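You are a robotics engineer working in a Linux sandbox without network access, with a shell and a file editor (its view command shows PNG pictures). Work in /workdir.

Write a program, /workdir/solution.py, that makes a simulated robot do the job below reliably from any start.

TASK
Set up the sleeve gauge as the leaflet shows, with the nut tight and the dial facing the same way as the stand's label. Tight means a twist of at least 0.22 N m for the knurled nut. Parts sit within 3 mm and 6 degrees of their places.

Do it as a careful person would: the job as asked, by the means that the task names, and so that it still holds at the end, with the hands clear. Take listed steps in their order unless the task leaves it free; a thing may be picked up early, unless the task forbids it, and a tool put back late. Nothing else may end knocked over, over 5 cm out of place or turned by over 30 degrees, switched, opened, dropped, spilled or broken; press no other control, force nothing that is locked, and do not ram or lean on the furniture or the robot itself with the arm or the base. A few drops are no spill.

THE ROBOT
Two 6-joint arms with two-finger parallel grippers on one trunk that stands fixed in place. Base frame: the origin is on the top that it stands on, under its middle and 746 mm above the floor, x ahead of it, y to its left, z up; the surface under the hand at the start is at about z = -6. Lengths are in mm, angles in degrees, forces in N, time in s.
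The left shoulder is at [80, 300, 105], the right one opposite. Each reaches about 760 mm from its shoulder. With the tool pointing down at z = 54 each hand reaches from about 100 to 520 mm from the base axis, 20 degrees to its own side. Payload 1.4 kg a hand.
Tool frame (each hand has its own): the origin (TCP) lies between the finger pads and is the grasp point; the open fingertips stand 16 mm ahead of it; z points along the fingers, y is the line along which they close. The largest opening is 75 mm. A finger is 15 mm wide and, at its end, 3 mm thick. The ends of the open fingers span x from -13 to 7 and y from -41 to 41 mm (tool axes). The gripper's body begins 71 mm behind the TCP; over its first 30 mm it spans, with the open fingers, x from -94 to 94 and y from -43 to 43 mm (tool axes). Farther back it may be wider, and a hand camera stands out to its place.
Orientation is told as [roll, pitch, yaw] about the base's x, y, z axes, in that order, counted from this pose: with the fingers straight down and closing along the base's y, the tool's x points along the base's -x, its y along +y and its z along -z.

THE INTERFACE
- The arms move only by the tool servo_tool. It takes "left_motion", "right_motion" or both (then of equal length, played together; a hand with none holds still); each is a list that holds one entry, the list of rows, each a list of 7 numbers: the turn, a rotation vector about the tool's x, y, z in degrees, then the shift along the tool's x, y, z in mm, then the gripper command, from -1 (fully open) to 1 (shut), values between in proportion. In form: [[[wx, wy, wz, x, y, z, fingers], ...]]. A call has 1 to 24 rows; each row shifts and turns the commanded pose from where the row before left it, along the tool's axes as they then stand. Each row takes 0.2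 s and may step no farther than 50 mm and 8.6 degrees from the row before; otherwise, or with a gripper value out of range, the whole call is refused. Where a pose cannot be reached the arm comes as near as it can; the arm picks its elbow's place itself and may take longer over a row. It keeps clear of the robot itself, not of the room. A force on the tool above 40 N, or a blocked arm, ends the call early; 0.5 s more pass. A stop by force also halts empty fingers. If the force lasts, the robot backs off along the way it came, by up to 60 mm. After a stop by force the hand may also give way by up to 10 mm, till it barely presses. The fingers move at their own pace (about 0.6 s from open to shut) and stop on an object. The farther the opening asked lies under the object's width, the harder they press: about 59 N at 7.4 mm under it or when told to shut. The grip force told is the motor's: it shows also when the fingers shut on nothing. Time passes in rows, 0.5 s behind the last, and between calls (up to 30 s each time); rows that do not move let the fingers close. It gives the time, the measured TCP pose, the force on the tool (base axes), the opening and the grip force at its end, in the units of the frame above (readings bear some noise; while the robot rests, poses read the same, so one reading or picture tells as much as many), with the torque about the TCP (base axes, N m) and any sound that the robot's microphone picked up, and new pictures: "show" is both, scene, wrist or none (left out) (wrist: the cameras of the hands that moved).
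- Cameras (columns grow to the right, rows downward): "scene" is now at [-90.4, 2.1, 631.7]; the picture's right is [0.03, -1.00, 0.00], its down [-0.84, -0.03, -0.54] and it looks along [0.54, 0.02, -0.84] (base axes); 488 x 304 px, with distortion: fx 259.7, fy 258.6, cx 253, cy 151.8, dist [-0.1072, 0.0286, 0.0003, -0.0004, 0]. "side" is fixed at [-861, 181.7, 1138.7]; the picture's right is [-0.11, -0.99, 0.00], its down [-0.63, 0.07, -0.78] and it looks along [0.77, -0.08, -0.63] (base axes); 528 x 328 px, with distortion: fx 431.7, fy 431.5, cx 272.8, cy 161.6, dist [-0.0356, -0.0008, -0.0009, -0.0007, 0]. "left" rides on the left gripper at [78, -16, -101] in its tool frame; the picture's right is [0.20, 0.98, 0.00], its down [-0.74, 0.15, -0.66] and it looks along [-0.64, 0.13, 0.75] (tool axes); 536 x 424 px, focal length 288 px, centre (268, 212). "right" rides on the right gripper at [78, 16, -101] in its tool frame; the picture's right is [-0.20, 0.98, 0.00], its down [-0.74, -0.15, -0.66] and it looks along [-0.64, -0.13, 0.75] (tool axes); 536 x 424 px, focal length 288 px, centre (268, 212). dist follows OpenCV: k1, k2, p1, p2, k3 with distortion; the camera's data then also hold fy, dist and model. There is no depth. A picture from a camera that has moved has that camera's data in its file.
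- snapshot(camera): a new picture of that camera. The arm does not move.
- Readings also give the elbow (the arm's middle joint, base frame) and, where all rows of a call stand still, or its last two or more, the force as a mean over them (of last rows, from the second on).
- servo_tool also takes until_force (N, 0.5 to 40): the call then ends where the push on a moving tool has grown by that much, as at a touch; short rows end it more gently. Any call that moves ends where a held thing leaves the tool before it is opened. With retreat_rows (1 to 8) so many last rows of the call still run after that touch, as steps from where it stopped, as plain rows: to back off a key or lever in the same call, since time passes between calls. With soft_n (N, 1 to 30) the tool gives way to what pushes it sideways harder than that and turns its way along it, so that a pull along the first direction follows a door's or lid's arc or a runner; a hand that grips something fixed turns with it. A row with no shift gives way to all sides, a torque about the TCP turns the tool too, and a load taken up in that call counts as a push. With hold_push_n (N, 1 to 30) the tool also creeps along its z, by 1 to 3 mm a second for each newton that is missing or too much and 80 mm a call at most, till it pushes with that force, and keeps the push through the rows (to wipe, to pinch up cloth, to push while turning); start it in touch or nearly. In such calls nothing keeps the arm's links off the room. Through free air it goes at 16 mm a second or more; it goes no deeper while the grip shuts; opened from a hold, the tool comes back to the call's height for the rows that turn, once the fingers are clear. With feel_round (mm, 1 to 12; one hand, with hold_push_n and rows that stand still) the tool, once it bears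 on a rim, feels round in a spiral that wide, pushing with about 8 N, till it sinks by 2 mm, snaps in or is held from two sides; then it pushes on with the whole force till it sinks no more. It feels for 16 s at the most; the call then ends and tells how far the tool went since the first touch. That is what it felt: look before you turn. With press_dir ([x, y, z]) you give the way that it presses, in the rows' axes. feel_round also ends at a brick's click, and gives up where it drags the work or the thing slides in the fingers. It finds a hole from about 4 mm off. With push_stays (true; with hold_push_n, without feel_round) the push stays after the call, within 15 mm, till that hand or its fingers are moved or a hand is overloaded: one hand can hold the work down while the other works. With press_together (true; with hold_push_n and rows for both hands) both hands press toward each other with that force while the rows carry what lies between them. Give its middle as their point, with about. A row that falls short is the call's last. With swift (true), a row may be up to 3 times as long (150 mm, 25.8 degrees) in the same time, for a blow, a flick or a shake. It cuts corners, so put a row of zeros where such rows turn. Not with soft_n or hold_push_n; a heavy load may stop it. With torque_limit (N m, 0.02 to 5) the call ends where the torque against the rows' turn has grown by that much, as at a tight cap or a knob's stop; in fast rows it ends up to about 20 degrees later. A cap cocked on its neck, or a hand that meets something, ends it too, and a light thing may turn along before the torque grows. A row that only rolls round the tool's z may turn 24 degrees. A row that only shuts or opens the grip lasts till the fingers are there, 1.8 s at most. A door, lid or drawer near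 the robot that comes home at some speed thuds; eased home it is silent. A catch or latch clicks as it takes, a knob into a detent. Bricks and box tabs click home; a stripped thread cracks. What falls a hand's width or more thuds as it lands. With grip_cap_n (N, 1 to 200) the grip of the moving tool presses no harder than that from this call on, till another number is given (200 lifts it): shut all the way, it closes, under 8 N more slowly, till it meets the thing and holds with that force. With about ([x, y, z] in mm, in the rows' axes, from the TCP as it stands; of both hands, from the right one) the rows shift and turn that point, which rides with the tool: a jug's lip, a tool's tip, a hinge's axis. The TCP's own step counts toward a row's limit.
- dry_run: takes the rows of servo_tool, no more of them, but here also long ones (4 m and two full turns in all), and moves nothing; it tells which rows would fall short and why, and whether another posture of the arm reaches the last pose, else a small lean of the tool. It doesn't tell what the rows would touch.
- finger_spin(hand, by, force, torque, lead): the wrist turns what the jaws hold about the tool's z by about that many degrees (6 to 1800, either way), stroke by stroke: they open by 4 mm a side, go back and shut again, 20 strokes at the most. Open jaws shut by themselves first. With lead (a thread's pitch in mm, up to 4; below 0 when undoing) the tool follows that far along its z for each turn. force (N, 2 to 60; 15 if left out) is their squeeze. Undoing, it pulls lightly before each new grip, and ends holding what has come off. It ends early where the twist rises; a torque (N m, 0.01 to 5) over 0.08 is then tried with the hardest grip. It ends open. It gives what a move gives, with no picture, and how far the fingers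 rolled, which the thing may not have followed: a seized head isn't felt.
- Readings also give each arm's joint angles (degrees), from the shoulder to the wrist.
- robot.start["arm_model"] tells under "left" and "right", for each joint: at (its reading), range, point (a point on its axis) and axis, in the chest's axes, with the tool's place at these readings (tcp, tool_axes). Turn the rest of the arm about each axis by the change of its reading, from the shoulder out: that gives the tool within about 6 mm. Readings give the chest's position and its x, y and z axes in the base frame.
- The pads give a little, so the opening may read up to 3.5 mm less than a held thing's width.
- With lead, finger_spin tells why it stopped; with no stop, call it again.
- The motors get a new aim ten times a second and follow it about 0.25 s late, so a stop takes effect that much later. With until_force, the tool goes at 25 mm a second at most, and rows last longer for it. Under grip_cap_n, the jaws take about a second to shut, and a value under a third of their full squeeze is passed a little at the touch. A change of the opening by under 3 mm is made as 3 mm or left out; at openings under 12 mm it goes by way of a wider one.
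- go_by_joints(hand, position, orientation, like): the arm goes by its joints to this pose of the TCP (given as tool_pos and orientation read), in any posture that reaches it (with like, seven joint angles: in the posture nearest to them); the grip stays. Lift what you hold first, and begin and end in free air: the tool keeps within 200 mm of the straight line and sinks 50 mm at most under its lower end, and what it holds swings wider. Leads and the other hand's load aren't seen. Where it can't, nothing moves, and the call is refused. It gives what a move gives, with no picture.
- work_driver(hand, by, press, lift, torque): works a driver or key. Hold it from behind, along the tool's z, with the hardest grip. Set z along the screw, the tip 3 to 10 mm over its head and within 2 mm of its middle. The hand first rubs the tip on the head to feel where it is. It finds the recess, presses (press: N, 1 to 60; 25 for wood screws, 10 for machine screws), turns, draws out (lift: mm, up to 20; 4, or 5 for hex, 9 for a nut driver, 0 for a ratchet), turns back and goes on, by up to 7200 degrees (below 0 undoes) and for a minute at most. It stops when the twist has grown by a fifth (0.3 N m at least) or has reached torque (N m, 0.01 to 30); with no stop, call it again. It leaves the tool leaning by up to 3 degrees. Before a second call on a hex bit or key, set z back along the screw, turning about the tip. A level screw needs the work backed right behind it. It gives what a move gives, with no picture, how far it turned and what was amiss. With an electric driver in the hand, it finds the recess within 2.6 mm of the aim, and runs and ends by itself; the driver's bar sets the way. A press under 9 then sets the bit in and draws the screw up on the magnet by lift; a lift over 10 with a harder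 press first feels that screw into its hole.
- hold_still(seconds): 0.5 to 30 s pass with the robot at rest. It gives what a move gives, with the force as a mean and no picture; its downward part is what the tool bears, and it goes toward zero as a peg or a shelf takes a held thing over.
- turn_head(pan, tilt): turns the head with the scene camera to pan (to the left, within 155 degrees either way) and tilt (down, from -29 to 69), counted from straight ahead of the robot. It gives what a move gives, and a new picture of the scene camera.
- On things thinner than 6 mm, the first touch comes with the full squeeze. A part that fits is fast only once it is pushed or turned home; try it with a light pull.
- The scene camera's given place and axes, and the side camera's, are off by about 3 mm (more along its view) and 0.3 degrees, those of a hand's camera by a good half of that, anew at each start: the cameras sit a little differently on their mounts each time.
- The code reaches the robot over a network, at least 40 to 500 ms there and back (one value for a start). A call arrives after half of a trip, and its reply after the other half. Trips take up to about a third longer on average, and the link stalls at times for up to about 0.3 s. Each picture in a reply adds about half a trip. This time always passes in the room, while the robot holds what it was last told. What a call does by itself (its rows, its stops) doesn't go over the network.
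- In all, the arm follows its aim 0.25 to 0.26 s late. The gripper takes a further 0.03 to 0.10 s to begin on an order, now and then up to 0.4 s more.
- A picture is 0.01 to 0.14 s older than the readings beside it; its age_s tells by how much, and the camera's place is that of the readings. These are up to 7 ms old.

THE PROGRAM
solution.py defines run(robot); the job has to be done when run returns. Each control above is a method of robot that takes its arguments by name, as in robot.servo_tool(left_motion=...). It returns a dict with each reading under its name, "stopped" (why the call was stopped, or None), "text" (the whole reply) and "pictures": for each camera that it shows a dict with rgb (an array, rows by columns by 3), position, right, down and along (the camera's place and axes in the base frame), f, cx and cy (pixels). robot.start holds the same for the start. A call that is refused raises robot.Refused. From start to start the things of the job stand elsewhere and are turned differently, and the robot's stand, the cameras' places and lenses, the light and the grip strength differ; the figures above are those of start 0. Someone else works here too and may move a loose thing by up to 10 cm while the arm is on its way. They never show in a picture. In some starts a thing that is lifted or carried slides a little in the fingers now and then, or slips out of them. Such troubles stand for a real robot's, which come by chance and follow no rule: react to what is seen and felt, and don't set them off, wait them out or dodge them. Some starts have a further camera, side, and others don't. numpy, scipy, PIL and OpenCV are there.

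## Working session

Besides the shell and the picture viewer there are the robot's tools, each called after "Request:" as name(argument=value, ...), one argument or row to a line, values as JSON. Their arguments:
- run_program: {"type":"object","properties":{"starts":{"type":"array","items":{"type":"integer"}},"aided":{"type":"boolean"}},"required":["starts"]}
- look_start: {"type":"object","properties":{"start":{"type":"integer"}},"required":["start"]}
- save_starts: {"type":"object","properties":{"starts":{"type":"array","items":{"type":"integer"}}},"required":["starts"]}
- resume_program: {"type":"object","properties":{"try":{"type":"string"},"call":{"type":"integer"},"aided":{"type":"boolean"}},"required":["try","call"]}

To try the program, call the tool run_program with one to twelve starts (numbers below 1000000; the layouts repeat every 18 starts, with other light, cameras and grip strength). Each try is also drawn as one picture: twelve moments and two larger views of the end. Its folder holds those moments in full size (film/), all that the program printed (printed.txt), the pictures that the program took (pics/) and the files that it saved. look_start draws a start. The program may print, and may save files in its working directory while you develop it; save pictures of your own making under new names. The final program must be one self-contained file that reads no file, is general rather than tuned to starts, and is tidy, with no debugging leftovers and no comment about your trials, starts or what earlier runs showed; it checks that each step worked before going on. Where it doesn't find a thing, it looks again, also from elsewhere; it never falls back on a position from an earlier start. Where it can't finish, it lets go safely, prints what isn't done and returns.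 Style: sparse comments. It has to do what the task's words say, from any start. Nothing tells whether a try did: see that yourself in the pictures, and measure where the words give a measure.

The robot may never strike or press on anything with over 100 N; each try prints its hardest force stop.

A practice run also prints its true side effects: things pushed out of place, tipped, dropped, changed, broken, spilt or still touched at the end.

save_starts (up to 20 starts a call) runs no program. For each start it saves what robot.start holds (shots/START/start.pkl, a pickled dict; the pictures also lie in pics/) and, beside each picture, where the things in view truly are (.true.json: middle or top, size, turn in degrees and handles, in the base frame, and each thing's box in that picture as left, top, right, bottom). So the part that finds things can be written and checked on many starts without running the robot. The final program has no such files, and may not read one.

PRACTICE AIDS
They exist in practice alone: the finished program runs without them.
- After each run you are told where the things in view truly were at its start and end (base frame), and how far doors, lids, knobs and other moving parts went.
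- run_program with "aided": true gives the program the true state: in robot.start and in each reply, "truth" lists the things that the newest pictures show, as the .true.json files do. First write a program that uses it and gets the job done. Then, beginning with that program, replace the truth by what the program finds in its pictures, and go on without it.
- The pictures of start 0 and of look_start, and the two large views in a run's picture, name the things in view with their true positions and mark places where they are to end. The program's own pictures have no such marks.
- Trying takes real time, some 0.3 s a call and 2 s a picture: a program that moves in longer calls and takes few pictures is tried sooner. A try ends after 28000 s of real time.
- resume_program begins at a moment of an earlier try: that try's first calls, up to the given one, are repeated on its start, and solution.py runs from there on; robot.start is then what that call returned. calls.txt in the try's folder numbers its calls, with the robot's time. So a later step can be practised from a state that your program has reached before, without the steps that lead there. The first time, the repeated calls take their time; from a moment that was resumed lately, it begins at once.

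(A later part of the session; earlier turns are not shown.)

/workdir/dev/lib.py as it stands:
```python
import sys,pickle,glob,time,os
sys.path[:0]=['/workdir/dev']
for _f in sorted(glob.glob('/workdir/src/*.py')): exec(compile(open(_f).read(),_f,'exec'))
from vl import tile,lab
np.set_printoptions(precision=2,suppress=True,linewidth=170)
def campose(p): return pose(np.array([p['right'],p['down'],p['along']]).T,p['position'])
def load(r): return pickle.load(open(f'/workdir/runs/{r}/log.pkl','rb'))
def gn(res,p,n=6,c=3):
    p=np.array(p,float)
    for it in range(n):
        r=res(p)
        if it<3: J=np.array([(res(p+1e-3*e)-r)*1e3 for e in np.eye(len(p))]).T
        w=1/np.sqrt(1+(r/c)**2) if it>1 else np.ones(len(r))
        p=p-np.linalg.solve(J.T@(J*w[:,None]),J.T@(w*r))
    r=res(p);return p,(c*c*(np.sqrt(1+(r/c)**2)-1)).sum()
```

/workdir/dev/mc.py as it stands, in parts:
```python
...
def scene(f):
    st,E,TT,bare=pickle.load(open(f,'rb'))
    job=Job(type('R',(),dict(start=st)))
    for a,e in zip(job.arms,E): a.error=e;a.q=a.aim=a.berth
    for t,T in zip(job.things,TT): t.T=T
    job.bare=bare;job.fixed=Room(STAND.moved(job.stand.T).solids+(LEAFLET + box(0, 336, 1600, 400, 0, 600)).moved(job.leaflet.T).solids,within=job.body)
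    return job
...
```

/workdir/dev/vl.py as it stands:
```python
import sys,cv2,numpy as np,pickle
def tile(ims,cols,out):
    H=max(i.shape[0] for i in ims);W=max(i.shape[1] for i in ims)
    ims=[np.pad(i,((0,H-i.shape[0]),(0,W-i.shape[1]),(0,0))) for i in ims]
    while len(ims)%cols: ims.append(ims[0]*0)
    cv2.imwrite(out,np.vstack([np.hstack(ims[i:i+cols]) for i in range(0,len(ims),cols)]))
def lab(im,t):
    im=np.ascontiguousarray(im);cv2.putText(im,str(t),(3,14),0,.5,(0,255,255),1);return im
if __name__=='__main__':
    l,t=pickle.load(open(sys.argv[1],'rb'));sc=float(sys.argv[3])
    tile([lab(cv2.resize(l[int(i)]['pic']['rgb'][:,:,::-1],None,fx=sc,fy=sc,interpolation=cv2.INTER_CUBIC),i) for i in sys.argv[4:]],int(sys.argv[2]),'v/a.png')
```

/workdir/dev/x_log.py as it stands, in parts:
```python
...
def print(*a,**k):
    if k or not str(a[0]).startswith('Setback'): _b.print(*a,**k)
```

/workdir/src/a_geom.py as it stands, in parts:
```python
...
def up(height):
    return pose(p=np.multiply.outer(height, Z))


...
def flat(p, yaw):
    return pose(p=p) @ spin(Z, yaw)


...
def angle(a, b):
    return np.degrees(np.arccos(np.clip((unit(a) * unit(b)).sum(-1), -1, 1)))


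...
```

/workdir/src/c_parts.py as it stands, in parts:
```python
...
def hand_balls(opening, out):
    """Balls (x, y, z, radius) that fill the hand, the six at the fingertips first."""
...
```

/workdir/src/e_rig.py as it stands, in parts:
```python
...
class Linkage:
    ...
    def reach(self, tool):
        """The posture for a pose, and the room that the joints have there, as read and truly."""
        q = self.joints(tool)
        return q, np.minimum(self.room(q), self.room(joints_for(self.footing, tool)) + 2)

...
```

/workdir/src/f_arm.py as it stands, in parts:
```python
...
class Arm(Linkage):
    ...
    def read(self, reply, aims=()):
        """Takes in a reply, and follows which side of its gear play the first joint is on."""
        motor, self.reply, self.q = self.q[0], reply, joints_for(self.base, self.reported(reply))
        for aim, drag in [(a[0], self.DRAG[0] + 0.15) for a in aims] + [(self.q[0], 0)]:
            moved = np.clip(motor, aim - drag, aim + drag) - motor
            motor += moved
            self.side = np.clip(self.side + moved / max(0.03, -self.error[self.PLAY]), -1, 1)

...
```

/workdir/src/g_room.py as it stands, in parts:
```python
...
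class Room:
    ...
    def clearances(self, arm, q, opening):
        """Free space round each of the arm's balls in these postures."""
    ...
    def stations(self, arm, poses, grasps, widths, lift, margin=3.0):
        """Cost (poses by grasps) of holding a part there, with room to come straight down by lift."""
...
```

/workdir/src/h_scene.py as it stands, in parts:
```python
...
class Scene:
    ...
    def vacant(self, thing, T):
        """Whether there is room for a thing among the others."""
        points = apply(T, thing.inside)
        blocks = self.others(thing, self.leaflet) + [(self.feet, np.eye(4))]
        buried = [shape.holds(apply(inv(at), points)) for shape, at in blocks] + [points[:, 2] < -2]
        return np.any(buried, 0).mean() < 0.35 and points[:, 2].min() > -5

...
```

View /workdir/runs/053_start246810/film.png

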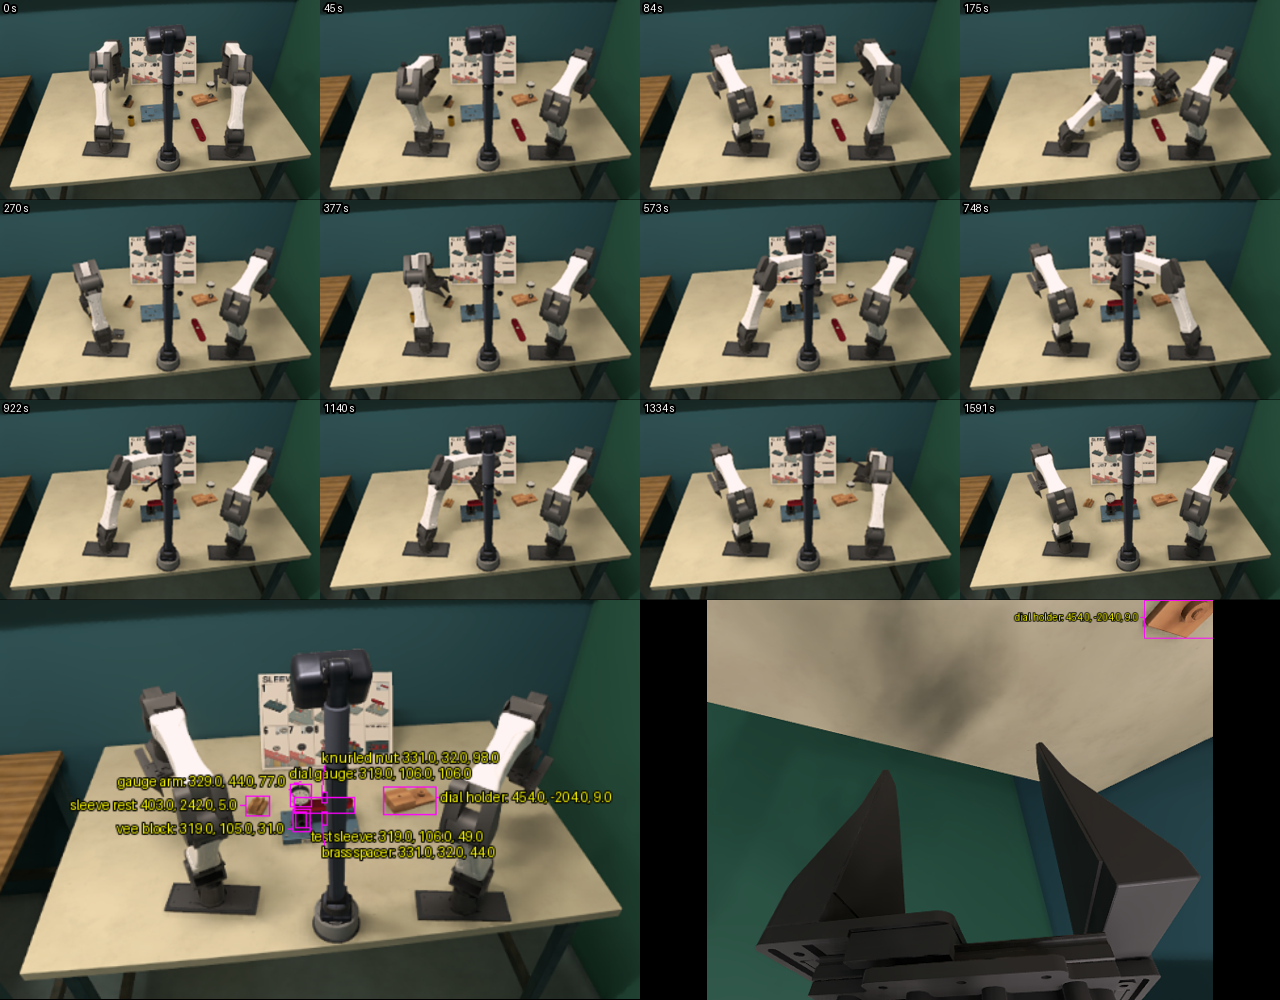

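```bash
cd /workdir; python - <<'E'
import glob,json,collections
D=collections.defaultdict(lambda:collections.defaultdict(list))
for d in glob.glob('shots/*'):
    n=int(d.split('/')[-1]);P={}
    for f in glob.glob(d+'/pics/*.true.json'):
        j=json.load(open(f))
        for t in (j if isinstance(j,list) else j.get('things',j)): P[t['name']]=t.get('centre') or t.get('middle')
    k=P.get('vee block');D[n%18][tuple(round(v/3)*3 for v in k[:2]) if k else None].append(n)
for l in sorted(D): print(l,{k:sorted(v) for k,v in D[l].items()})
E
```

```text
0 {(450, 108): [0, 108, 126, 144, 162, 50004]}
1 {(150, -6): [1, 109, 127, 145, 163, 50005]}
2 {(276, 216): [2, 110, 128, 146, 164, 50006]}
3 {(534, 300): [3, 111, 129, 147, 165, 50007]}
4 {(306, 213): [4, 112, 130, 148, 166, 50008]}
5 {(510, 54): [5, 113, 131, 149, 167, 50009]}
6 {(264, 186): [6, 114, 132, 150, 168, 50010]}
7 {(492, 219): [115, 169], (327, 174): [7, 133, 151, 50011]}
8 {(123, 171): [8, 116, 134, 152, 170, 50012]}
9 {(468, 294): [9, 117, 135, 153, 171], (408, 333): [50013]}
10 {(444, 159): [10, 100, 118, 136, 154, 172, 50014]}
11 {(84, -123): [101, 119, 137, 155], (465, 390): [11, 173, 50015]}
12 {(147, 258): [12, 102, 120, 138, 156, 174, 50016]}
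13 {(291, 180): [13, 103, 121, 139, 157, 175, 50017]}
14 {(201, -180): [14, 104, 122, 140, 158, 176, 50000]}
15 {(393, 294): [15, 105, 123, 141, 159, 177, 50001]}
16 {(351, 192): [16, 106, 124, 142, 160, 178, 50002]}
17 {(147, 54): [17, 107, 125, 143, 161, 179, 50003]}
```

Request:
run_program(
  starts=[360013,540002,720009,810014,990016],
)

```text
start 360013: the program ran to its end; ended at 6620 s after 2359 calls; force stops 0; side effects: none; picture: runs/054_start360013/film.png
truly, at the start (base frame, mm): vee block middle [290.0, 181.0, 7.0], turned -156.0 degrees; test sleeve middle [246.0, 312.0, 21.0], turned -109.0 degrees; brass spacer middle [371.0, 36.0, 20.0], turned 19.0 degrees; gauge arm middle [34.0, -144.0, -2.0], turned -149.0 degrees; thick washer middle [402.0, -257.0, 17.0], turned -52.0 degrees; dial gauge middle [181.0, -50.0, 14.0], turned 64.0 degrees; knurled nut middle [421.0, -19.0, 1.0], turned -22.0 degrees; dial holder middle [377.0, -225.0, 7.0], turned -52.0 degrees; sleeve rest middle [246.0, 312.0, 3.0], turned -109.0 degrees; leaflet middle [610.0, 7.0, 125.0], turned -97.0 degrees
truly, at the end (base frame, mm): vee block middle [262.0, 39.0, 29.0], turned -82.0 degrees; test sleeve middle [260.0, 39.0, 47.0], turned -82.0 degrees; brass spacer middle [273.0, -34.0, 42.0], turned 3.0 degrees; gauge arm middle [271.0, -22.0, 75.0], turned -82.0 degrees; dial gauge middle [-13.0, -123.0, 1.0], turned 48.0 degrees; knurled nut middle [272.0, -35.0, 96.0], turned 27.0 degrees; sleeve rest middle [246.0, 312.0, 3.0], turned -109.0 degrees; dial holder middle [377.0, -225.0, 7.0], turned -52.0 degrees
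Setback: the left arm stopped in row 6 (left hand): the held thing left the tool; the commanded pose is now the measured one
Setback: the right arm stopped in row 5 (right hand): the held thing left the tool; the commanded pose is now the measured one
Setback: the right arm stopped in row 8 (right hand): the held thing left the tool; the commanded pose is now the measured one
Setback: the dial cannot be taken where it lies
Setback: the dial cannot be taken where it lies
Setback: the dial cannot be taken where it lies
Setback: the dial cannot be taken where it lies
Setback: the dial cannot be taken where it lies
Setback: the dial cannot be taken where it lies
Setback: the dial cannot be taken where it lies
Setback: the dial cannot be taken where it lies
Setback: the dial cannot be taken where it lies
Not done: dial

start 540002: the program ran to its end; ended at 1431 s after 779 calls; force stops 0; side effects: none; picture: runs/054_start540002/film.png
truly, at the start (base frame, mm): vee block middle [275.0, 216.0, 6.0], turned 164.0 degrees; test sleeve middle [373.0, 306.0, 20.0], turned -113.0 degrees; brass spacer middle [188.0, 154.0, 18.0], turned 86.0 degrees; gauge arm middle [259.0, -311.0, -3.0], turned -35.0 degrees; thick washer middle [446.0, -147.0, 16.0], turned -55.0 degrees; dial gauge middle [109.0, 84.0, 0.0], turned 123.0 degrees; knurled nut middle [392.0, 120.0, 0.0], turned 49.0 degrees; sleeve rest middle [373.0, 306.0, 2.0], turned -113.0 degrees; dial holder middle [423.0, -114.0, 6.0], turned -55.0 degrees; leaflet middle [642.0, 121.0, 124.0], turned -73.0 degrees
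truly, at the end (base frame, mm): vee block middle [271.0, 79.0, 28.0], turned 103.0 degrees; test sleeve middle [272.0, 80.0, 46.0], turned -77.0 degrees; brass spacer middle [288.0, 7.0, 40.0], turned 47.0 degrees; gauge arm middle [285.0, 19.0, 74.0], turned -76.0 degrees; thick washer middle [288.0, 6.0, 83.0], turned 60.0 degrees; dial gauge middle [271.0, 79.0, 103.0], turned -75.0 degrees; knurled nut middle [289.0, 7.0, 95.0], turned 75.0 degrees; sleeve rest middle [372.0, 305.0, 2.0], turned -113.0 degrees; dial holder middle [422.0, -114.0, 6.0], turned -55.0 degrees
The gauge is set up.

start 720009: the program ran to its end; ended at 1201 s after 859 calls; force stops 0; side effects: none; picture: runs/054_start720009/film.png
truly, at the start (base frame, mm): vee block middle [468.0, 293.0, 12.0], turned -178.0 degrees; test sleeve middle [310.0, 213.0, 26.0], turned -85.0 degrees; brass spacer middle [215.0, 87.0, 24.0], turned 109.0 degrees; gauge arm middle [250.0, -194.0, 3.0], turned -101.0 degrees; thick washer middle [402.0, -336.0, 22.0], turned -88.0 degrees; dial gauge middle [504.0, -88.0, 6.0], turned 94.0 degrees; knurled nut middle [475.0, 46.0, 6.0], turned 112.0 degrees; dial holder middle [400.0, -296.0, 12.0], turned -88.0 degrees; sleeve rest middle [310.0, 213.0, 8.0], turned -85.0 degrees; leaflet middle [704.0, 26.0, 129.0], turned -76.0 degrees
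truly, at the end (base frame, mm): vee block middle [325.0, 35.0, 34.0], turned 102.0 degrees; test sleeve middle [326.0, 35.0, 51.0], turned -78.0 degrees; brass spacer middle [341.0, -38.0, 46.0], turned 94.0 degrees; gauge arm middle [338.0, -25.0, 80.0], turned -79.0 degrees; thick washer middle [341.0, -37.0, 89.0], turned 54.0 degrees; dial gauge middle [326.0, 36.0, 109.0], turned -78.0 degrees; knurled nut middle [341.0, -38.0, 101.0], turned 89.0 degrees; sleeve rest middle [310.0, 213.0, 8.0], turned -84.0 degrees; dial holder middle [400.0, -296.0, 12.0], turned -88.0 degrees
The gauge is set up.

start 810014: the program ran to its end; ended at 1112 s after 776 calls; force stops 0; side effects: none; picture: runs/054_start810014/film.png
truly, at the start (base frame, mm): vee block middle [202.0, -180.0, 7.0], turned -15.0 degrees; test sleeve middle [545.0, 90.0, 21.0], turned -75.0 degrees; brass spacer middle [287.0, 39.0, 20.0], turned -87.0 degrees; gauge arm middle [254.0, -422.0, -2.0], turned -14.0 degrees; thick washer middle [469.0, -391.0, 17.0], turned -74.0 degrees; dial gauge middle [98.0, -163.0, 1.0], turned -142.0 degrees; knurled nut middle [419.0, -204.0, 1.0], turned -74.0 degrees; sleeve rest middle [545.0, 90.0, 3.0], turned -75.0 degrees; dial holder middle [458.0, -353.0, 7.0], turned -74.0 degrees
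truly, at the end (base frame, mm): vee block middle [325.0, -110.0, 29.0], turned -101.0 degrees; test sleeve middle [324.0, -110.0, 47.0], turned -101.0 degrees; brass spacer middle [310.0, -184.0, 42.0], turned -100.0 degrees; gauge arm middle [312.0, -173.0, 75.0], turned -101.0 degrees; thick washer middle [310.0, -184.0, 84.0], turned 49.0 degrees; dial gauge middle [324.0, -111.0, 104.0], turned -100.0 degrees; knurled nut middle [310.0, -184.0, 96.0], turned -84.0 degrees; dial holder middle [458.0, -353.0, 7.0], turned -75.0 degrees
The gauge is set up.

start 990016: the program ran to its end; ended at 1290 s after 854 calls; force stops 0; side effects: none; picture: runs/054_start990016/film.png
truly, at the start (base frame, mm): vee block middle [352.0, 193.0, 12.0], turned 161.0 degrees; test sleeve middle [532.0, 256.0, 26.0], turned -72.0 degrees; brass spacer middle [267.0, 165.0, 25.0], turned 102.0 degrees; gauge arm middle [295.0, -221.0, 3.0], turned -87.0 degrees; thick washer middle [424.0, -229.0, 22.0], turned -103.0 degrees; dial gauge middle [494.0, 95.0, 6.0], turned -121.0 degrees; knurled nut middle [189.0, 4.0, 6.0], turned 99.0 degrees; dial holder middle [433.0, -190.0, 12.0], turned -103.0 degrees; sleeve rest middle [532.0, 256.0, 8.0], turned -72.0 degrees; leaflet middle [647.0, -156.0, 130.0], turned -106.0 degrees
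truly, at the end (base frame, mm): vee block middle [328.0, 56.0, 34.0], turned 76.0 degrees; test sleeve middle [327.0, 56.0, 52.0], turned -104.0 degrees; brass spacer middle [309.0, -16.0, 47.0], turned 93.0 degrees; gauge arm middle [313.0, -4.0, 80.0], turned -105.0 degrees; dial gauge middle [329.0, 57.0, 110.0], turned -105.0 degrees; knurled nut middle [309.0, -16.0, 101.0], turned 129.0 degrees; dial holder middle [433.0, -190.0, 12.0], turned -103.0 degrees; sleeve rest middle [532.0, 256.0, 8.0], turned -72.0 degrees
Setback: the left arm stopped in row 6 (left hand): the held thing left the tool; the commanded pose is now the measured one
The gauge is set up.
```

Request:
run_program(
  starts=[27000,45005,63006,81008,99010],
)

```text
start 27000: the program ran to its end; ended at 1965 s after 1168 calls; force stops 0; side effects: none; picture: runs/055_start27000/film.png
truly, at the start (base frame, mm): vee block middle [450.0, 109.0, 14.0], turned 19.0 degrees; test sleeve middle [322.0, 353.0, 28.0], turned -45.0 degrees; brass spacer middle [315.0, 273.0, 26.0], turned -175.0 degrees; gauge arm middle [178.0, -161.0, 5.0], turned 176.0 degrees; thick washer middle [454.0, -256.0, 24.0], turned -74.0 degrees; dial gauge middle [592.0, -152.0, 8.0], turned 57.0 degrees; knurled nut middle [201.0, 28.0, 8.0], turned -16.0 degrees; sleeve rest middle [322.0, 353.0, 10.0], turned -45.0 degrees; dial holder middle [443.0, -218.0, 14.0], turned -74.0 degrees; leaflet middle [633.0, 154.0, 131.0], turned -75.0 degrees
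truly, at the end (base frame, mm): vee block middle [294.0, 110.0, 36.0], turned 100.0 degrees; test sleeve middle [296.0, 110.0, 53.0], turned -80.0 degrees; brass spacer middle [307.0, 36.0, 48.0], turned 134.0 degrees; gauge arm middle [306.0, 49.0, 82.0], turned -80.0 degrees; thick washer middle [308.0, 37.0, 91.0], turned 66.0 degrees; dial gauge middle [295.0, 110.0, 111.0], turned -79.0 degrees; knurled nut middle [307.0, 37.0, 103.0], turned 45.0 degrees; sleeve rest middle [322.0, 353.0, 10.0], turned -45.0 degrees; dial holder middle [443.0, -218.0, 14.0], turned -74.0 degrees
Setback: the right arm stopped in row 12 (right hand): the held thing left the tool; the commanded pose is now the measured one
Setback: the gauge arm does not go in
The gauge is set up.

start 45005: the program ran to its end; ended at 1202 s after 813 calls; force stops 0; side effects: none; picture: runs/055_start45005/film.png
truly, at the start (base frame, mm): vee block middle [509.0, 55.0, 10.0], turned -145.0 degrees; test sleeve middle [286.0, 381.0, 24.0], turned -119.0 degrees; brass spacer middle [444.0, -33.0, 22.0], turned 93.0 degrees; gauge arm middle [286.0, -200.0, 1.0], turned -20.0 degrees; thick washer middle [506.0, -244.0, 20.0], turned -91.0 degrees; dial gauge middle [407.0, 186.0, 4.0], turned 155.0 degrees; knurled nut middle [386.0, -105.0, 4.0], turned 131.0 degrees; sleeve rest middle [286.0, 381.0, 6.0], turned -119.0 degrees; dial holder middle [506.0, -204.0, 10.0], turned -91.0 degrees; leaflet middle [671.0, -18.0, 128.0], turned -85.0 degrees
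truly, at the end (base frame, mm): vee block middle [320.0, 97.0, 32.0], turned -87.0 degrees; test sleeve middle [320.0, 97.0, 50.0], turned -87.0 degrees; brass spacer middle [325.0, 22.0, 44.0], turned 115.0 degrees; gauge arm middle [324.0, 35.0, 78.0], turned -87.0 degrees; thick washer middle [325.0, 22.0, 87.0], turned -56.0 degrees; dial gauge middle [320.0, 97.0, 107.0], turned -85.0 degrees; knurled nut middle [325.0, 22.0, 99.0], turned 179.0 degrees; sleeve rest middle [286.0, 380.0, 6.0], turned -119.0 degrees; dial holder middle [506.0, -204.0, 10.0], turned -91.0 degrees
The gauge is set up.

start 63006: the program ran to its end; ended at 1258 s after 823 calls; force stops 0; side effects: none; picture: runs/055_start63006/film.png
truly, at the start (base frame, mm): vee block middle [263.0, 185.0, 10.0], turned 1.0 degrees; test sleeve middle [421.0, 267.0, 24.0], turned -113.0 degrees; brass spacer middle [395.0, 139.0, 22.0], turned 1.0 degrees; gauge arm middle [447.0, -100.0, 1.0], turned -58.0 degrees; thick washer middle [354.0, -257.0, 20.0], turned -81.0 degrees; dial gauge middle [114.0, 69.0, 4.0], turned 27.0 degrees; knurled nut middle [161.0, -20.0, 4.0], turned 86.0 degrees; sleeve rest middle [421.0, 267.0, 6.0], turned -113.0 degrees; dial holder middle [347.0, -217.0, 10.0], turned -81.0 degrees; leaflet middle [646.0, -9.0, 127.0], turned -69.0 degrees
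truly, at the end (base frame, mm): vee block middle [278.0, 63.0, 32.0], turned 101.0 degrees; test sleeve middle [278.0, 62.0, 49.0], turned -79.0 degrees; brass spacer middle [293.0, -11.0, 44.0], turned -41.0 degrees; gauge arm middle [290.0, 1.0, 78.0], turned -79.0 degrees; thick washer middle [294.0, -11.0, 87.0], turned -60.0 degrees; dial gauge middle [278.0, 63.0, 107.0], turned -78.0 degrees; knurled nut middle [293.0, -11.0, 99.0], turned 151.0 degrees; dial holder middle [348.0, -218.0, 10.0], turned -81.0 degrees; sleeve rest middle [421.0, 267.0, 6.0], turned -113.0 degrees
The gauge is set up.

start 81008: the program ran to its end; ended at 2022 s after 1333 calls; force stops 0; side effects: none; picture: runs/055_start81008/film.png
truly, at the start (base frame, mm): vee block middle [123.0, 172.0, 9.0], turned 137.0 degrees; test sleeve middle [197.0, 337.0, 23.0], turned -112.0 degrees; brass spacer middle [322.0, 205.0, 22.0], turned 82.0 degrees; gauge arm middle [188.0, -125.0, 0.0], turned -62.0 degrees; thick washer middle [475.0, -200.0, 19.0], turned -60.0 degrees; dial gauge middle [289.0, -193.0, 3.0], turned -123.0 degrees; knurled nut middle [167.0, 6.0, 3.0], turned 68.0 degrees; dial holder middle [455.0, -166.0, 9.0], turned -60.0 degrees; sleeve rest middle [197.0, 337.0, 5.0], turned -112.0 degrees; leaflet middle [600.0, 135.0, 127.0], turned -68.0 degrees
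truly, at the end (base frame, mm): vee block middle [287.0, 101.0, 31.0], turned 104.0 degrees; test sleeve middle [286.0, 101.0, 49.0], turned -76.0 degrees; brass spacer middle [304.0, 29.0, 44.0], turned 82.0 degrees; gauge arm middle [302.0, 40.0, 77.0], turned -78.0 degrees; thick washer middle [305.0, 28.0, 86.0], turned 97.0 degrees; dial gauge middle [289.0, 102.0, 107.0], turned -78.0 degrees; knurled nut middle [304.0, 28.0, 98.0], turned 128.0 degrees; sleeve rest middle [197.0, 337.0, 5.0], turned -112.0 degrees; dial holder middle [457.0, -163.0, 9.0], turned -60.0 degrees
Setback: the right arm stopped in row 10 (right hand): the held thing left the tool; the commanded pose is now the measured one
Setback: the washer does not go in
Setback: the left arm stopped in row 7 (left hand): the held thing left the tool; the commanded pose is now the measured one
The gauge is set up.

start 99010: the program ran to its end; ended at 1353 s after 851 calls; force stops 0; side effects: none; picture: runs/055_start99010/film.png
truly, at the start (base frame, mm): vee block middle [443.0, 160.0, 5.0], turned 61.0 degrees; test sleeve middle [219.0, 170.0, 19.0], turned -79.0 degrees; brass spacer middle [439.0, 16.0, 18.0], turned -148.0 degrees; gauge arm middle [126.0, 24.0, -4.0], turned -64.0 degrees; thick washer middle [525.0, -270.0, 15.0], turned -83.0 degrees; dial gauge middle [359.0, -189.0, -1.0], turned -60.0 degrees; knurled nut middle [334.0, 137.0, -1.0], turned 21.0 degrees; dial holder middle [520.0, -230.0, 5.0], turned -83.0 degrees; sleeve rest middle [219.0, 170.0, 1.0], turned -79.0 degrees; leaflet middle [668.0, 18.0, 123.0], turned -80.0 degrees
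truly, at the end (base frame, mm): vee block middle [303.0, 49.0, 27.0], turned 95.0 degrees; test sleeve middle [303.0, 49.0, 45.0], turned -85.0 degrees; brass spacer middle [309.0, -26.0, 40.0], turned -179.0 degrees; gauge arm middle [308.0, -14.0, 73.0], turned -85.0 degrees; thick washer middle [309.0, -26.0, 82.0], turned -2.0 degrees; dial gauge middle [303.0, 48.0, 103.0], turned -84.0 degrees; knurled nut middle [309.0, -26.0, 94.0], turned -1.0 degrees; sleeve rest middle [218.0, 170.0, 1.0], turned -79.0 degrees; dial holder middle [520.0, -230.0, 5.0], turned -83.0 degrees
Setback: the dial is not where it was seen
The gauge is set up.
```

```bash
cd /workdir; ls runs/054_start360013/pics | wc -l; ls runs/054_start360013/pics | grep png | sort -n | sed -n '100,175p' | tr '\n' ' '; grep -n go_by runs/054_start360013/calls.txt | head -12 | tr '\n' ' '; cat dev/tile.py; cat dev/rs; cat dev/hy; cat dev/mc.py | head -30
```

```text
1048
595_right.png 600_right.png 603_right.png 606_right.png 610_right.png 618_right.png 621_right.png 640_right.png 644_right.png 647_right.png 650_right.png 659_right.png 661_right.png 667_right.png 670_right.png 676_right.png 906_right.png 911_right.png 912_right.png 916_right.png 919_right.png 923_right.png 927_right.png 932_right.png 940_right.png 942_right.png 948_right.png 959_right.png 966_left.png 969_left.png 973_left.png 980_right.png 984_right.png 987_right.png 990_right.png 993_right.png 1000_right.png 1003_right.png 1007_right.png 1013_right.png 1016_right.png 1020_right.png 1026_right.png 1029_right.png 1038_left.png 1041_left.png 1044_left.png 1047_left.png 1050_left.png 1054_left.png 1057_left.png 1061_left.png 1064_left.png 1067_left.png 1072_left.png 1075_left.png 1078_left.png 1081_left.png 1088_right.png 1091_right.png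 1094_right.png 1098_right.png 1101_right.png 1104_right.png 1107_right.png 1110_right.png 1118_left.png 1121_left.png 1124_left.png 1129_left.png 1132_left.png 1136_left.png 1140_left.png 1143_left.png 1146_left.png 1151_left.png 2:2 5.0 s go_by_joints 4:4 9.5 s go_by_joints 30:30 46.2 s go_by_joints 59:59 106.6 s go_by_joints 67:67 124.6 s go_by_joints 81:81 152.7 s go_by_joints 99:99 187.0 s go_by_joints 105:105 198.7 s go_by_joints 131:131 234.9 s go_by_joints 160:160 280.7 s go_by_joints 177:177 319.4 s go_by_joints 194:194 384.6 s go_by_joints import sys,cv2,numpy as np,os
# tile.py out cols scale rot files...
out,cols,sc,rot=sys.argv[1],int(sys.argv[2]),float(sys.argv[3]),int(sys.argv[4])
ims=[]
for f in sys.argv[5:]:
    im=cv2.imread(f)
    if rot: im=im[::-1,::-1]
    im=cv2.resize(im,None,fx=sc,fy=sc,interpolation=cv2.INTER_CUBIC if sc>1 else cv2.INTER_AREA)
    cv2.putText(im,'/'.join(f.replace('/pics','').split('/')[-2:])[:-4],(3,14),0,.45,(0,255,255),1)
    ims.append(im)
H=max(i.shape[0] for i in ims);W=max(i.shape[1] for i in ims)
ims=[np.pad(i,((0,H-i.shape[0]),(0,W-i.shape[1]),(0,0))) for i in ims]
while len(ims)%cols: ims.append(ims[0]*0)
cv2.imwrite(out,np.vstack([np.hstack(ims[i:i+cols]) for i in range(0,len(ims),cols)]))
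#!/bin/bash
# rs RUN CALL [methods kept from the run's own program during the replay]: builds a solution.py for resume_program
cd /workdir; dev/b; cat dev/x_replay.py >> solution.py
cat >> solution.py <<F
def run(robot):
    import ast,textwrap
    R=_Replay('$1',$2,robot);old=open('/workdir/runs/$1/solution.py').read()
    for c in [n for n in ast.parse(old).body if isinstance(n,ast.ClassDef)]:
        for m in [m for m in c.body if isinstance(m,ast.FunctionDef) and m.name in '$3'.split(',')]:
            L={};exec(ast.unparse(m),globals(),L);C=globals()[c.name]
            setattr(C,m.name,(lambda o,n:lambda *a,**k:(o if R.i<R.n else n)(*a,**k))(L[m.name],getattr(C,m.name)))
    try: _main(_Rec(R))
    except Exception: note(traceback.format_exc());print(traceback.format_exc()[-300:])
    pickle.dump((_LOG,R.start,_FITS),open('log.pkl','wb'))
F
#!/bin/bash
cat > /workdir/solution.py <<E
import sys,os,operator,pickle,traceback
sys.path.insert(0,'/workdir/dev')
def run(robot):
    here=os.getcwd()
    from fk import replay,renew
    G=replay('$1',$2);os.chdir(here);G['first']=operator.itemgetter(0);note,fine=G['note'],G['fine'];renew(G);G['note'],G['fine']=note,fine
    G['_N']=open('notes.txt','w');G['_LOG'].clear();G['_pics'][0]=0;G['_FITS'].clear()
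    job=G['job'];job.robot=G['_Rec'](robot)
    for p in job.parts: p.__dict__.setdefault('haunts',[]);p.__dict__.setdefault('letdowns',[])
    for a in job.arms:
        a.robot=job.robot;a.read(robot.start);a.opening=0 if a.load else a.width;a.regain()
    for a in job.arms:
        if a.load: job.check_hold(a,job.look(a))
    job.troubled=True
    for p in job.parts:
        if p not in job.fitted:
            ok=job.persist(job.attempt,p);print(p.name,ok)
            if not ok or p.name=='${3:-dial}': break
            job.fitted.append(p)
    job.persist(job.stand_back,tries=3)
    pickle.dump((G['_LOG'],robot.start,G['_FITS']),open('log.pkl','wb'))
E
"mc.py N part-index..: planner on random dropped poses"
exec(open('dev/lib.py').read())
NOTES=[]
def note(*a): NOTES.append(' '.join(map(str,a)))
fine=note
def scene(f):
    st,E,TT,bare=pickle.load(open(f,'rb'))
    job=Job(type('R',(),dict(start=st)))
    for a,e in zip(job.arms,E): a.error=e;a.q=a.aim=a.berth
    for t,T in zip(job.things,TT): t.T=T
    job.bare=bare;job.fixed=Room(STAND.moved(job.stand.T).solids+(LEAFLET + box(0, 336, 1600, 400, 0, 600)).moved(job.leaflet.T).solids,within=job.body)
    return job
def dropped(job,p,rng,T0,scatter):
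    rests=[r for r in p.rests if apply(r,p.shape.corners)[:,2].min()<.1]
    while 1:
        k=rng.integers(len(rests));t=rng.uniform()**2
        at=(T0[:3,3]*(1-t)+t*p.home[:3,3]+rng.normal(size=3)*scatter)*[1,1,0];T=flat(at,rng.uniform(0,360))@rests[k]
        loc=apply(inv(job.stand.T),at);on=abs(loc[0])<100 and abs(loc[1])<55
        if on: T=up(22)@T
        pts=apply(T,np.r_[p.shape.edges[:,:3],p.inside*.5])
        hit=lambda d:any(s.holds(apply(inv(A),pts+d)).any() for s,A in job.others(p)+[(job.feet,np.eye(4))])
        if hit(0): continue
        if not os.environ.get('ROLL'): return T,k,on
        if abs(T[2,2])>.5 or on: continue
        d=np.cross(T[:3,2],Z)
        for a in range(0,120,2):
            if hit(d*(a+2.5)): return pose(p=d*a)@T,k,on
if __name__=='__main__':
  N=int(sys.argv[1]);import gc
  for i in map(int,sys.argv[2:]):
```

View /workdir/runs/054_start360013/film.png

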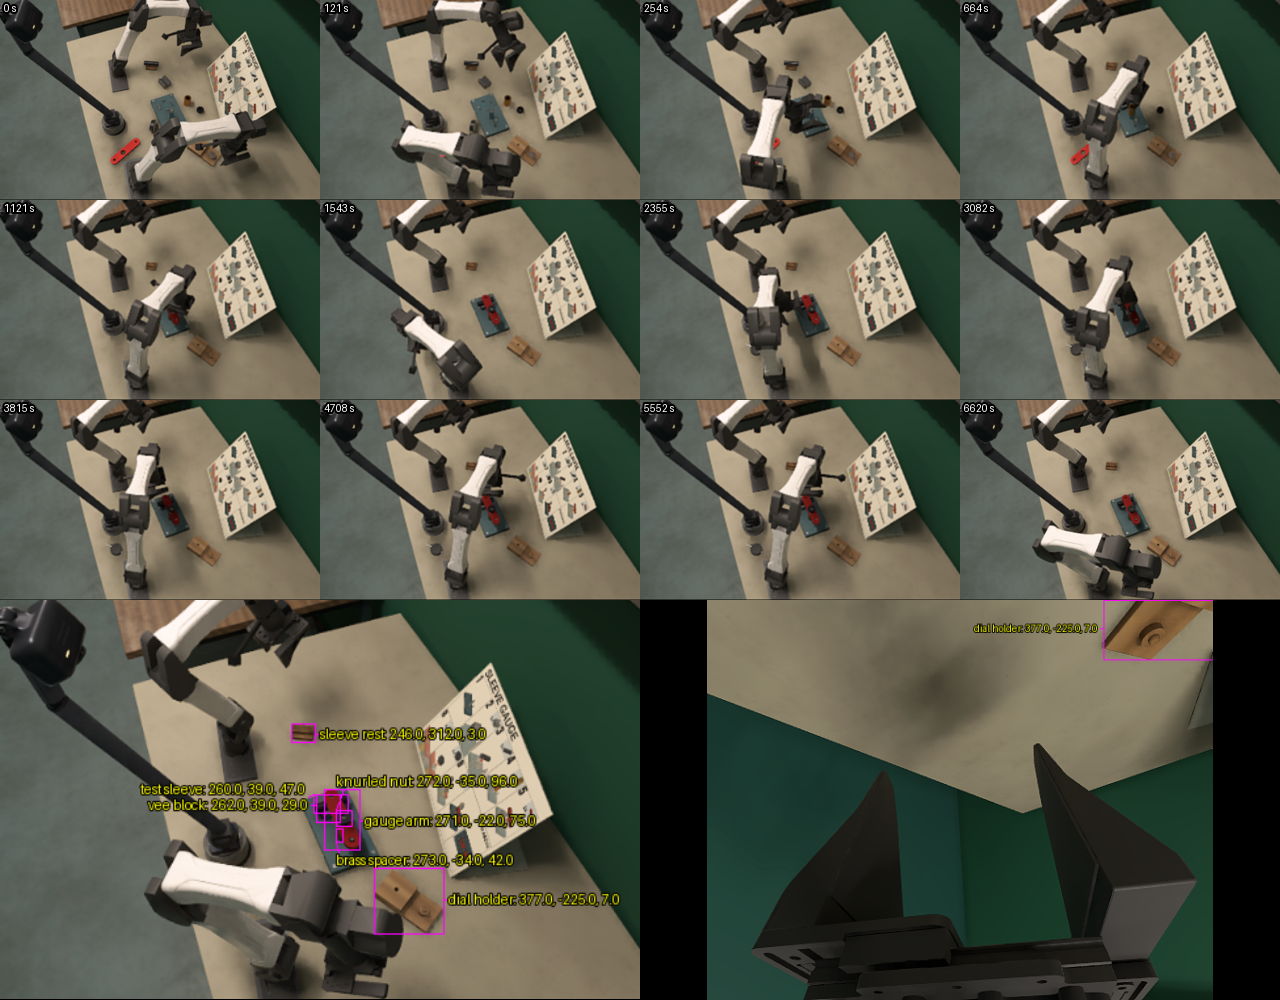

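```bash
cd /workdir && P=runs/054_start360013/pics; python dev/tile.py v/a.png 4 0.6 0 $P/{940,942,948,959}_right.png $P/{980,984,987,990}_right.png; sed -n '940,960p' runs/054_start360013/calls.txt | tr '\n' ';'; ls dev/state | tr '\n' ' '; cat dev/lib.py
```

```text
940 1552.3 s servo_tool;941 1552.8 s dry_run;942 1555.2 s servo_tool;943 1556.1 s servo_tool;944 1558.1 s dry_run;945 1561.9 s servo_tool;946 1565.7 s servo_tool;947 1566.6 s servo_tool;948 1571.1 s go_by_joints;949 1572.0 s go_by_joints;950 1572.7 s dry_run;951 1575.7 s servo_tool;952 1578.7 s servo_tool;953 1579.5 s servo_tool;954 1580.1 s dry_run;955 1582.7 s servo_tool;956 1583.5 s servo_tool;957 1585.6 s dry_run;958 1589.4 s servo_tool;959 1593.2 s servo_tool;960 1594.1 s servo_tool;028_start36.pkl 028_start37.pkl 028_start38.pkl 028_start39.pkl 028_start40.pkl 028_start41.pkl 029_start42.pkl 029_start43.pkl 029_start44.pkl 029_start45.pkl 029_start46.pkl 029_start50.pkl import sys,pickle,glob,time,os
sys.path[:0]=['/workdir/dev']
for _f in sorted(glob.glob('/workdir/src/*.py')): exec(compile(open(_f).read(),_f,'exec'))
from vl import tile,lab
np.set_printoptions(precision=2,suppress=True,linewidth=170)
def campose(p): return pose(np.array([p['right'],p['down'],p['along']]).T,p['position'])
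def load(r): return pickle.load(open(f'/workdir/runs/{r}/log.pkl','rb'))
def gn(res,p,n=6,c=3):
    p=np.array(p,float)
    for it in range(n):
        r=res(p)
        if it<3: J=np.array([(res(p+1e-3*e)-r)*1e3 for e in np.eye(len(p))]).T
        w=1/np.sqrt(1+(r/c)**2) if it>1 else np.ones(len(r))
        p=p-np.linalg.solve(J.T@(J*w[:,None]),J.T@(w*r))
    r=res(p);return p,(c*c*(np.sqrt(1+(r/c)**2)-1)).sum()
```

View /workdir/v/a.png

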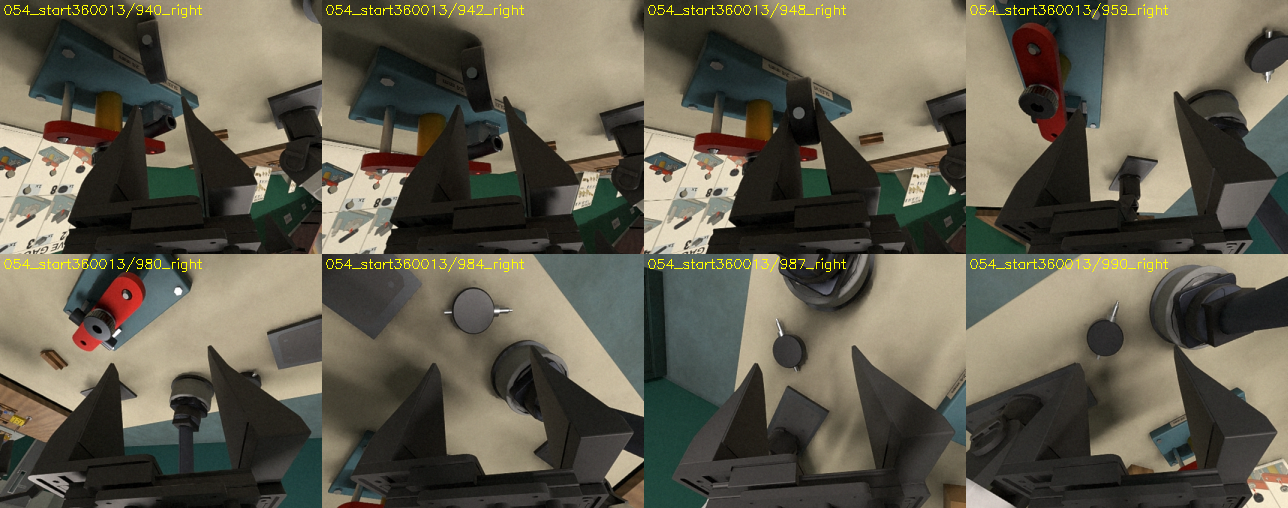

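```bash
cd /workdir && cat > /tmp/m.py <<'E'
exec(open('dev/mc.py').read().split("if __name__")[0])
job=scene('dev/state/028_start36.pkl')
for p in job.parts: p.T=p.home
d=job.dial;a=job.arms[1];print(a.limits,a.base[:3,3],a.error[:9])
rooms=[job.room(x,d) for x in job.arms]
for m in (3,1):
  print('margin',m)
  for x in range(-60,200,30):
    row=''
    for y in range(0,-560,-30):
        n=0
        for yaw in (0,45,90,135):
            T=flat((x,y,0),yaw)@d.rests[1]
            n+=any(np.isfinite(r.stations(ar,T[None],d.grasps,d.widths,32,m)).any() for ar,r in zip(job.arms,rooms))
        row+=str(n) if job.vacant(d,T) else '#'
    print(f'{x:4}',row)
# the failing pose
for yaw in (138,48,228):
  T=flat((-13,-133,0),yaw)@d.rests[1];print('stem',-T[:3,1].round(2))
  tools=T@d.grasps;ok=(tools[:,2,2]<-.25)&(abs(tools[:,2,1])<.6);tools=tools[ok]
  q,room=a.reach(up(np.array([0,32]))[:,None]@tools);room=room.min(0);q=q[0][room>0];tools=tools[room>0];room=room[room>0]
  fr=rooms[1].clearances(a,q,66)
  for i in np.argsort(-fr[:,6:].min(1))[:4]: print(q[i].round(),room[i].round(1),fr[i,6:].min().round(1),6+fr[i,6:].argmin(),angle(tools[i,:3,2],-Z).round())
print(len(hand_balls(0,0)))
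E
OMP_NUM_THREADS=1 timeout 550 python /tmp/m.py
```

```text
[[-148.  -88.  -88. -178.  -88. -118.]
 [ 173.  118.   85.   -2.   88.  118.]] [  60.  -300.   105.1] [  0.4    0.17   0.01  -3.96  -1.71   2.61 -16.41   3.83   4.28]
margin 3
 -60 ##01444443333444444
 -30 ###1443100000244444
   0 ###0231000###134444
  30 ##023200#####003444
  60 32244200#####003444
  90 444442100###0003444
 120 4444443100000034444
 150 4444444333123344444
 180 4444444444444444444
margin 1
 -60 ##02444443344444444
 -30 ###2444310011344444
   0 ###0333000###244444
  30 ##234300#####134444
  60 34444310#####034444
  90 444444310###0134444
 120 4444444310000344444
 150 4444444444344444444
 180 4444444444444444444
stem [ 0.67  0.74 -0.  ]
[114. -32.  64. -49. -10. -32.] 20.6 8.0 21 24.0
[118. -39.  68. -50. -15. -35.] 16.8 6.0 34 30.0
[145.  14.  44. -28. -24.  39.] 18.3 4.2 24 36.0
[142.   8.  46. -31. -20.  44.] 20.2 4.0 31 30.0
stem [ 0.74 -0.67 -0.  ]
[ 85. -21.  60. -37.  39.  84.] 24.8 -3.0 15 36.0
[ 92. -23.  60. -38.  32.  77.] 25.4 -5.0 33 30.0
[ 101.  -19.   56.  -32.   -3. -111.] 6.8 -5.0 18 6.0
[ 98. -23.  59. -39.  26.  70.] 26.4 -6.0 33 24.0
stem [-0.74  0.67 -0.  ]
[ 85. -21.  60. -37.  39.  84.] 24.8 -3.0 15 36.0
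[ 101.  -19.   56.  -32.   -3. -111.] 6.8 -5.0 18 6.0
[ 92. -23.  60. -38.  32.  77.] 25.4 -5.0 33 30.0
[ 98. -23.  59. -39.  26.  70.] 26.4 -6.0 33 24.0
52
```

```bash
cd /workdir && for r in 055_start27000 055_start81008; do ls runs/$r/pics | grep png | sort -n | sed 's/_right.png/R/; s/_left.png/L/' | sed -n '55,135p' | tr '\n' ' '; echo; grep go_by runs/$r/calls.txt | awk '{if($1==p+1) printf "%s ",p; p=$1}'; echo; done
```

```text
274L 281L 328L 334L 335L 339L 342L 347L 358R 360R 367R 380R 383R 387R 399L 401L 409L 412L 414L 434L 442L 466L 476L 496L 505L 529L 540L 565L 569L 590L 602L 632L 654L 658L 666L 668L 680L 683L 695L 720L 726L 729L 736R 744R 746R 754R 758R 761R 783R 788R 791R 795R 798R 811L 813L 821L 824L 830L 1087L 1092L 1093L 1097L 1100L 1104L 1116R 1118R 1136R 1139R 1153R 1157R 1169L 1171L 1177L 1181L 1192L 1216L 1220L 1224L 1227L 
1164 
315L 318L 323L 331L 333L 342L 346L 353L 380L 386L 389L 396R 405R 407R 414R 425R 430R 433R 436R 440R 443R 448R 451R 454R 458R 463R 469L 472L 475L 479L 482L 485L 489L 496R 499R 502R 506R 509R 513R 516R 519R 526L 529L 532L 539R 542R 546R 549R 552R 556R 560R 563R 566R 569R 572R 576R 579R 584R 587R 595R 597R 605R 608R 616R 632R 640R 662R 673R 688R 699R 714R 720R 739R 746R 765R 768R 794R 814R 818R 826R 828R 
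1164 1329 
```

```bash
cd /workdir && P=runs/055_start27000/pics; Q=runs/055_start81008/pics; python dev/tile.py v/a.png 4 0.7 0 $P/{383_right,401_left,409_left,414_left}.png $Q/{587,597,605,616}_right.png
```

```text
(no output)
```

View /workdir/v/a.png

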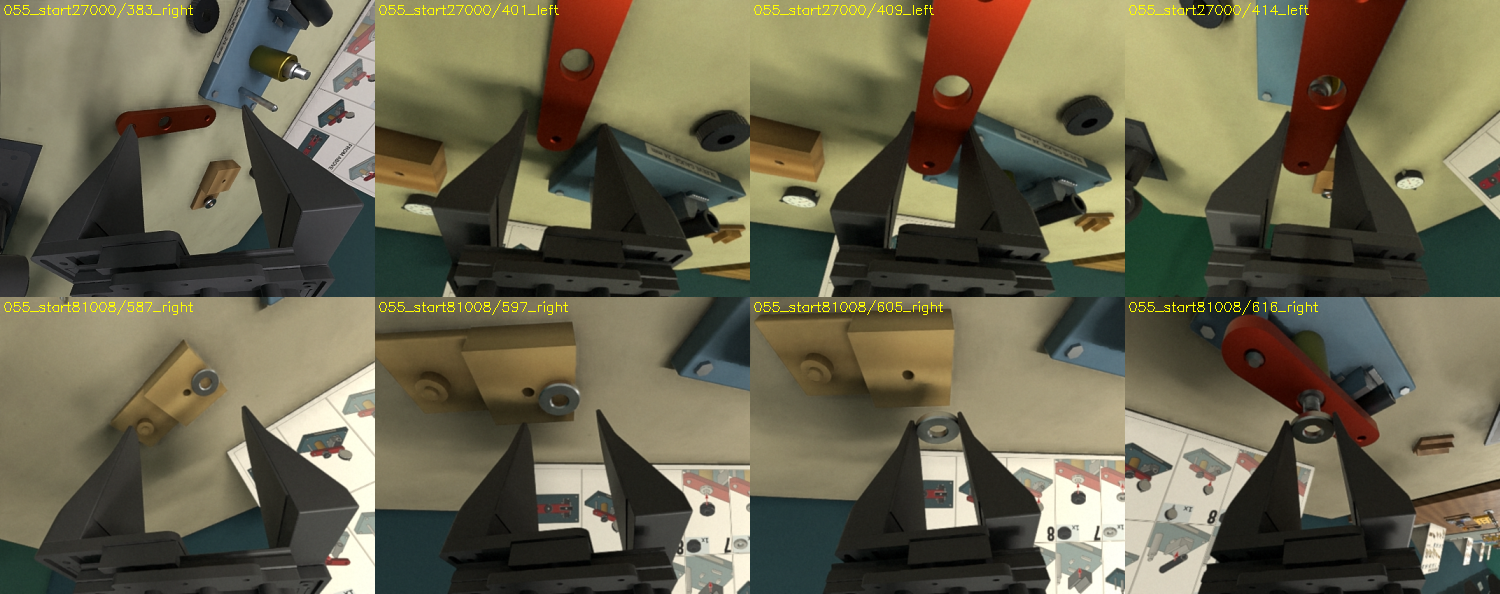

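```bash
cd /workdir && python - <<'E'
import cv2,numpy as np,json
r=[]
for P,ns,c in (('runs/055_start27000/pics/%d_left',(412,434,442,505),(150,0,400,280)),('runs/055_start81008/pics/%d_right',(608,632,640,699),(200,90,325,230))):
    r.append(np.hstack([cv2.resize(cv2.imread(P%n+'.png')[c[1]:c[3],c[0]:c[2]],(375,420),interpolation=cv2.INTER_CUBIC) for n in ns]))
    for n in ns:
        j=json.load(open(P%n+'.json'));print(n,np.round(j['position'],1),np.round(j['along'],2))
cv2.imwrite('v/a.png',np.vstack(r))
E
```

```text
412 [274.6 132.1 219.1] [ 0.26 -0.76 -0.6 ]
434 [276.7 132.5 203.8] [ 0.25 -0.76 -0.6 ]
442 [276.9 133.  208.4] [ 0.25 -0.77 -0.58]
505 [275.6 134.1 208.2] [ 0.25 -0.77 -0.58]
608 [270.4 -84.7 202.6] [ 0.33  0.76 -0.56]
632 [271.6 -83.8 188.7] [ 0.32  0.76 -0.57]
640 [270.3 -84.4 191.2] [ 0.32  0.77 -0.55]
699 [271.3 -83.  191.1] [ 0.32  0.76 -0.56]
```

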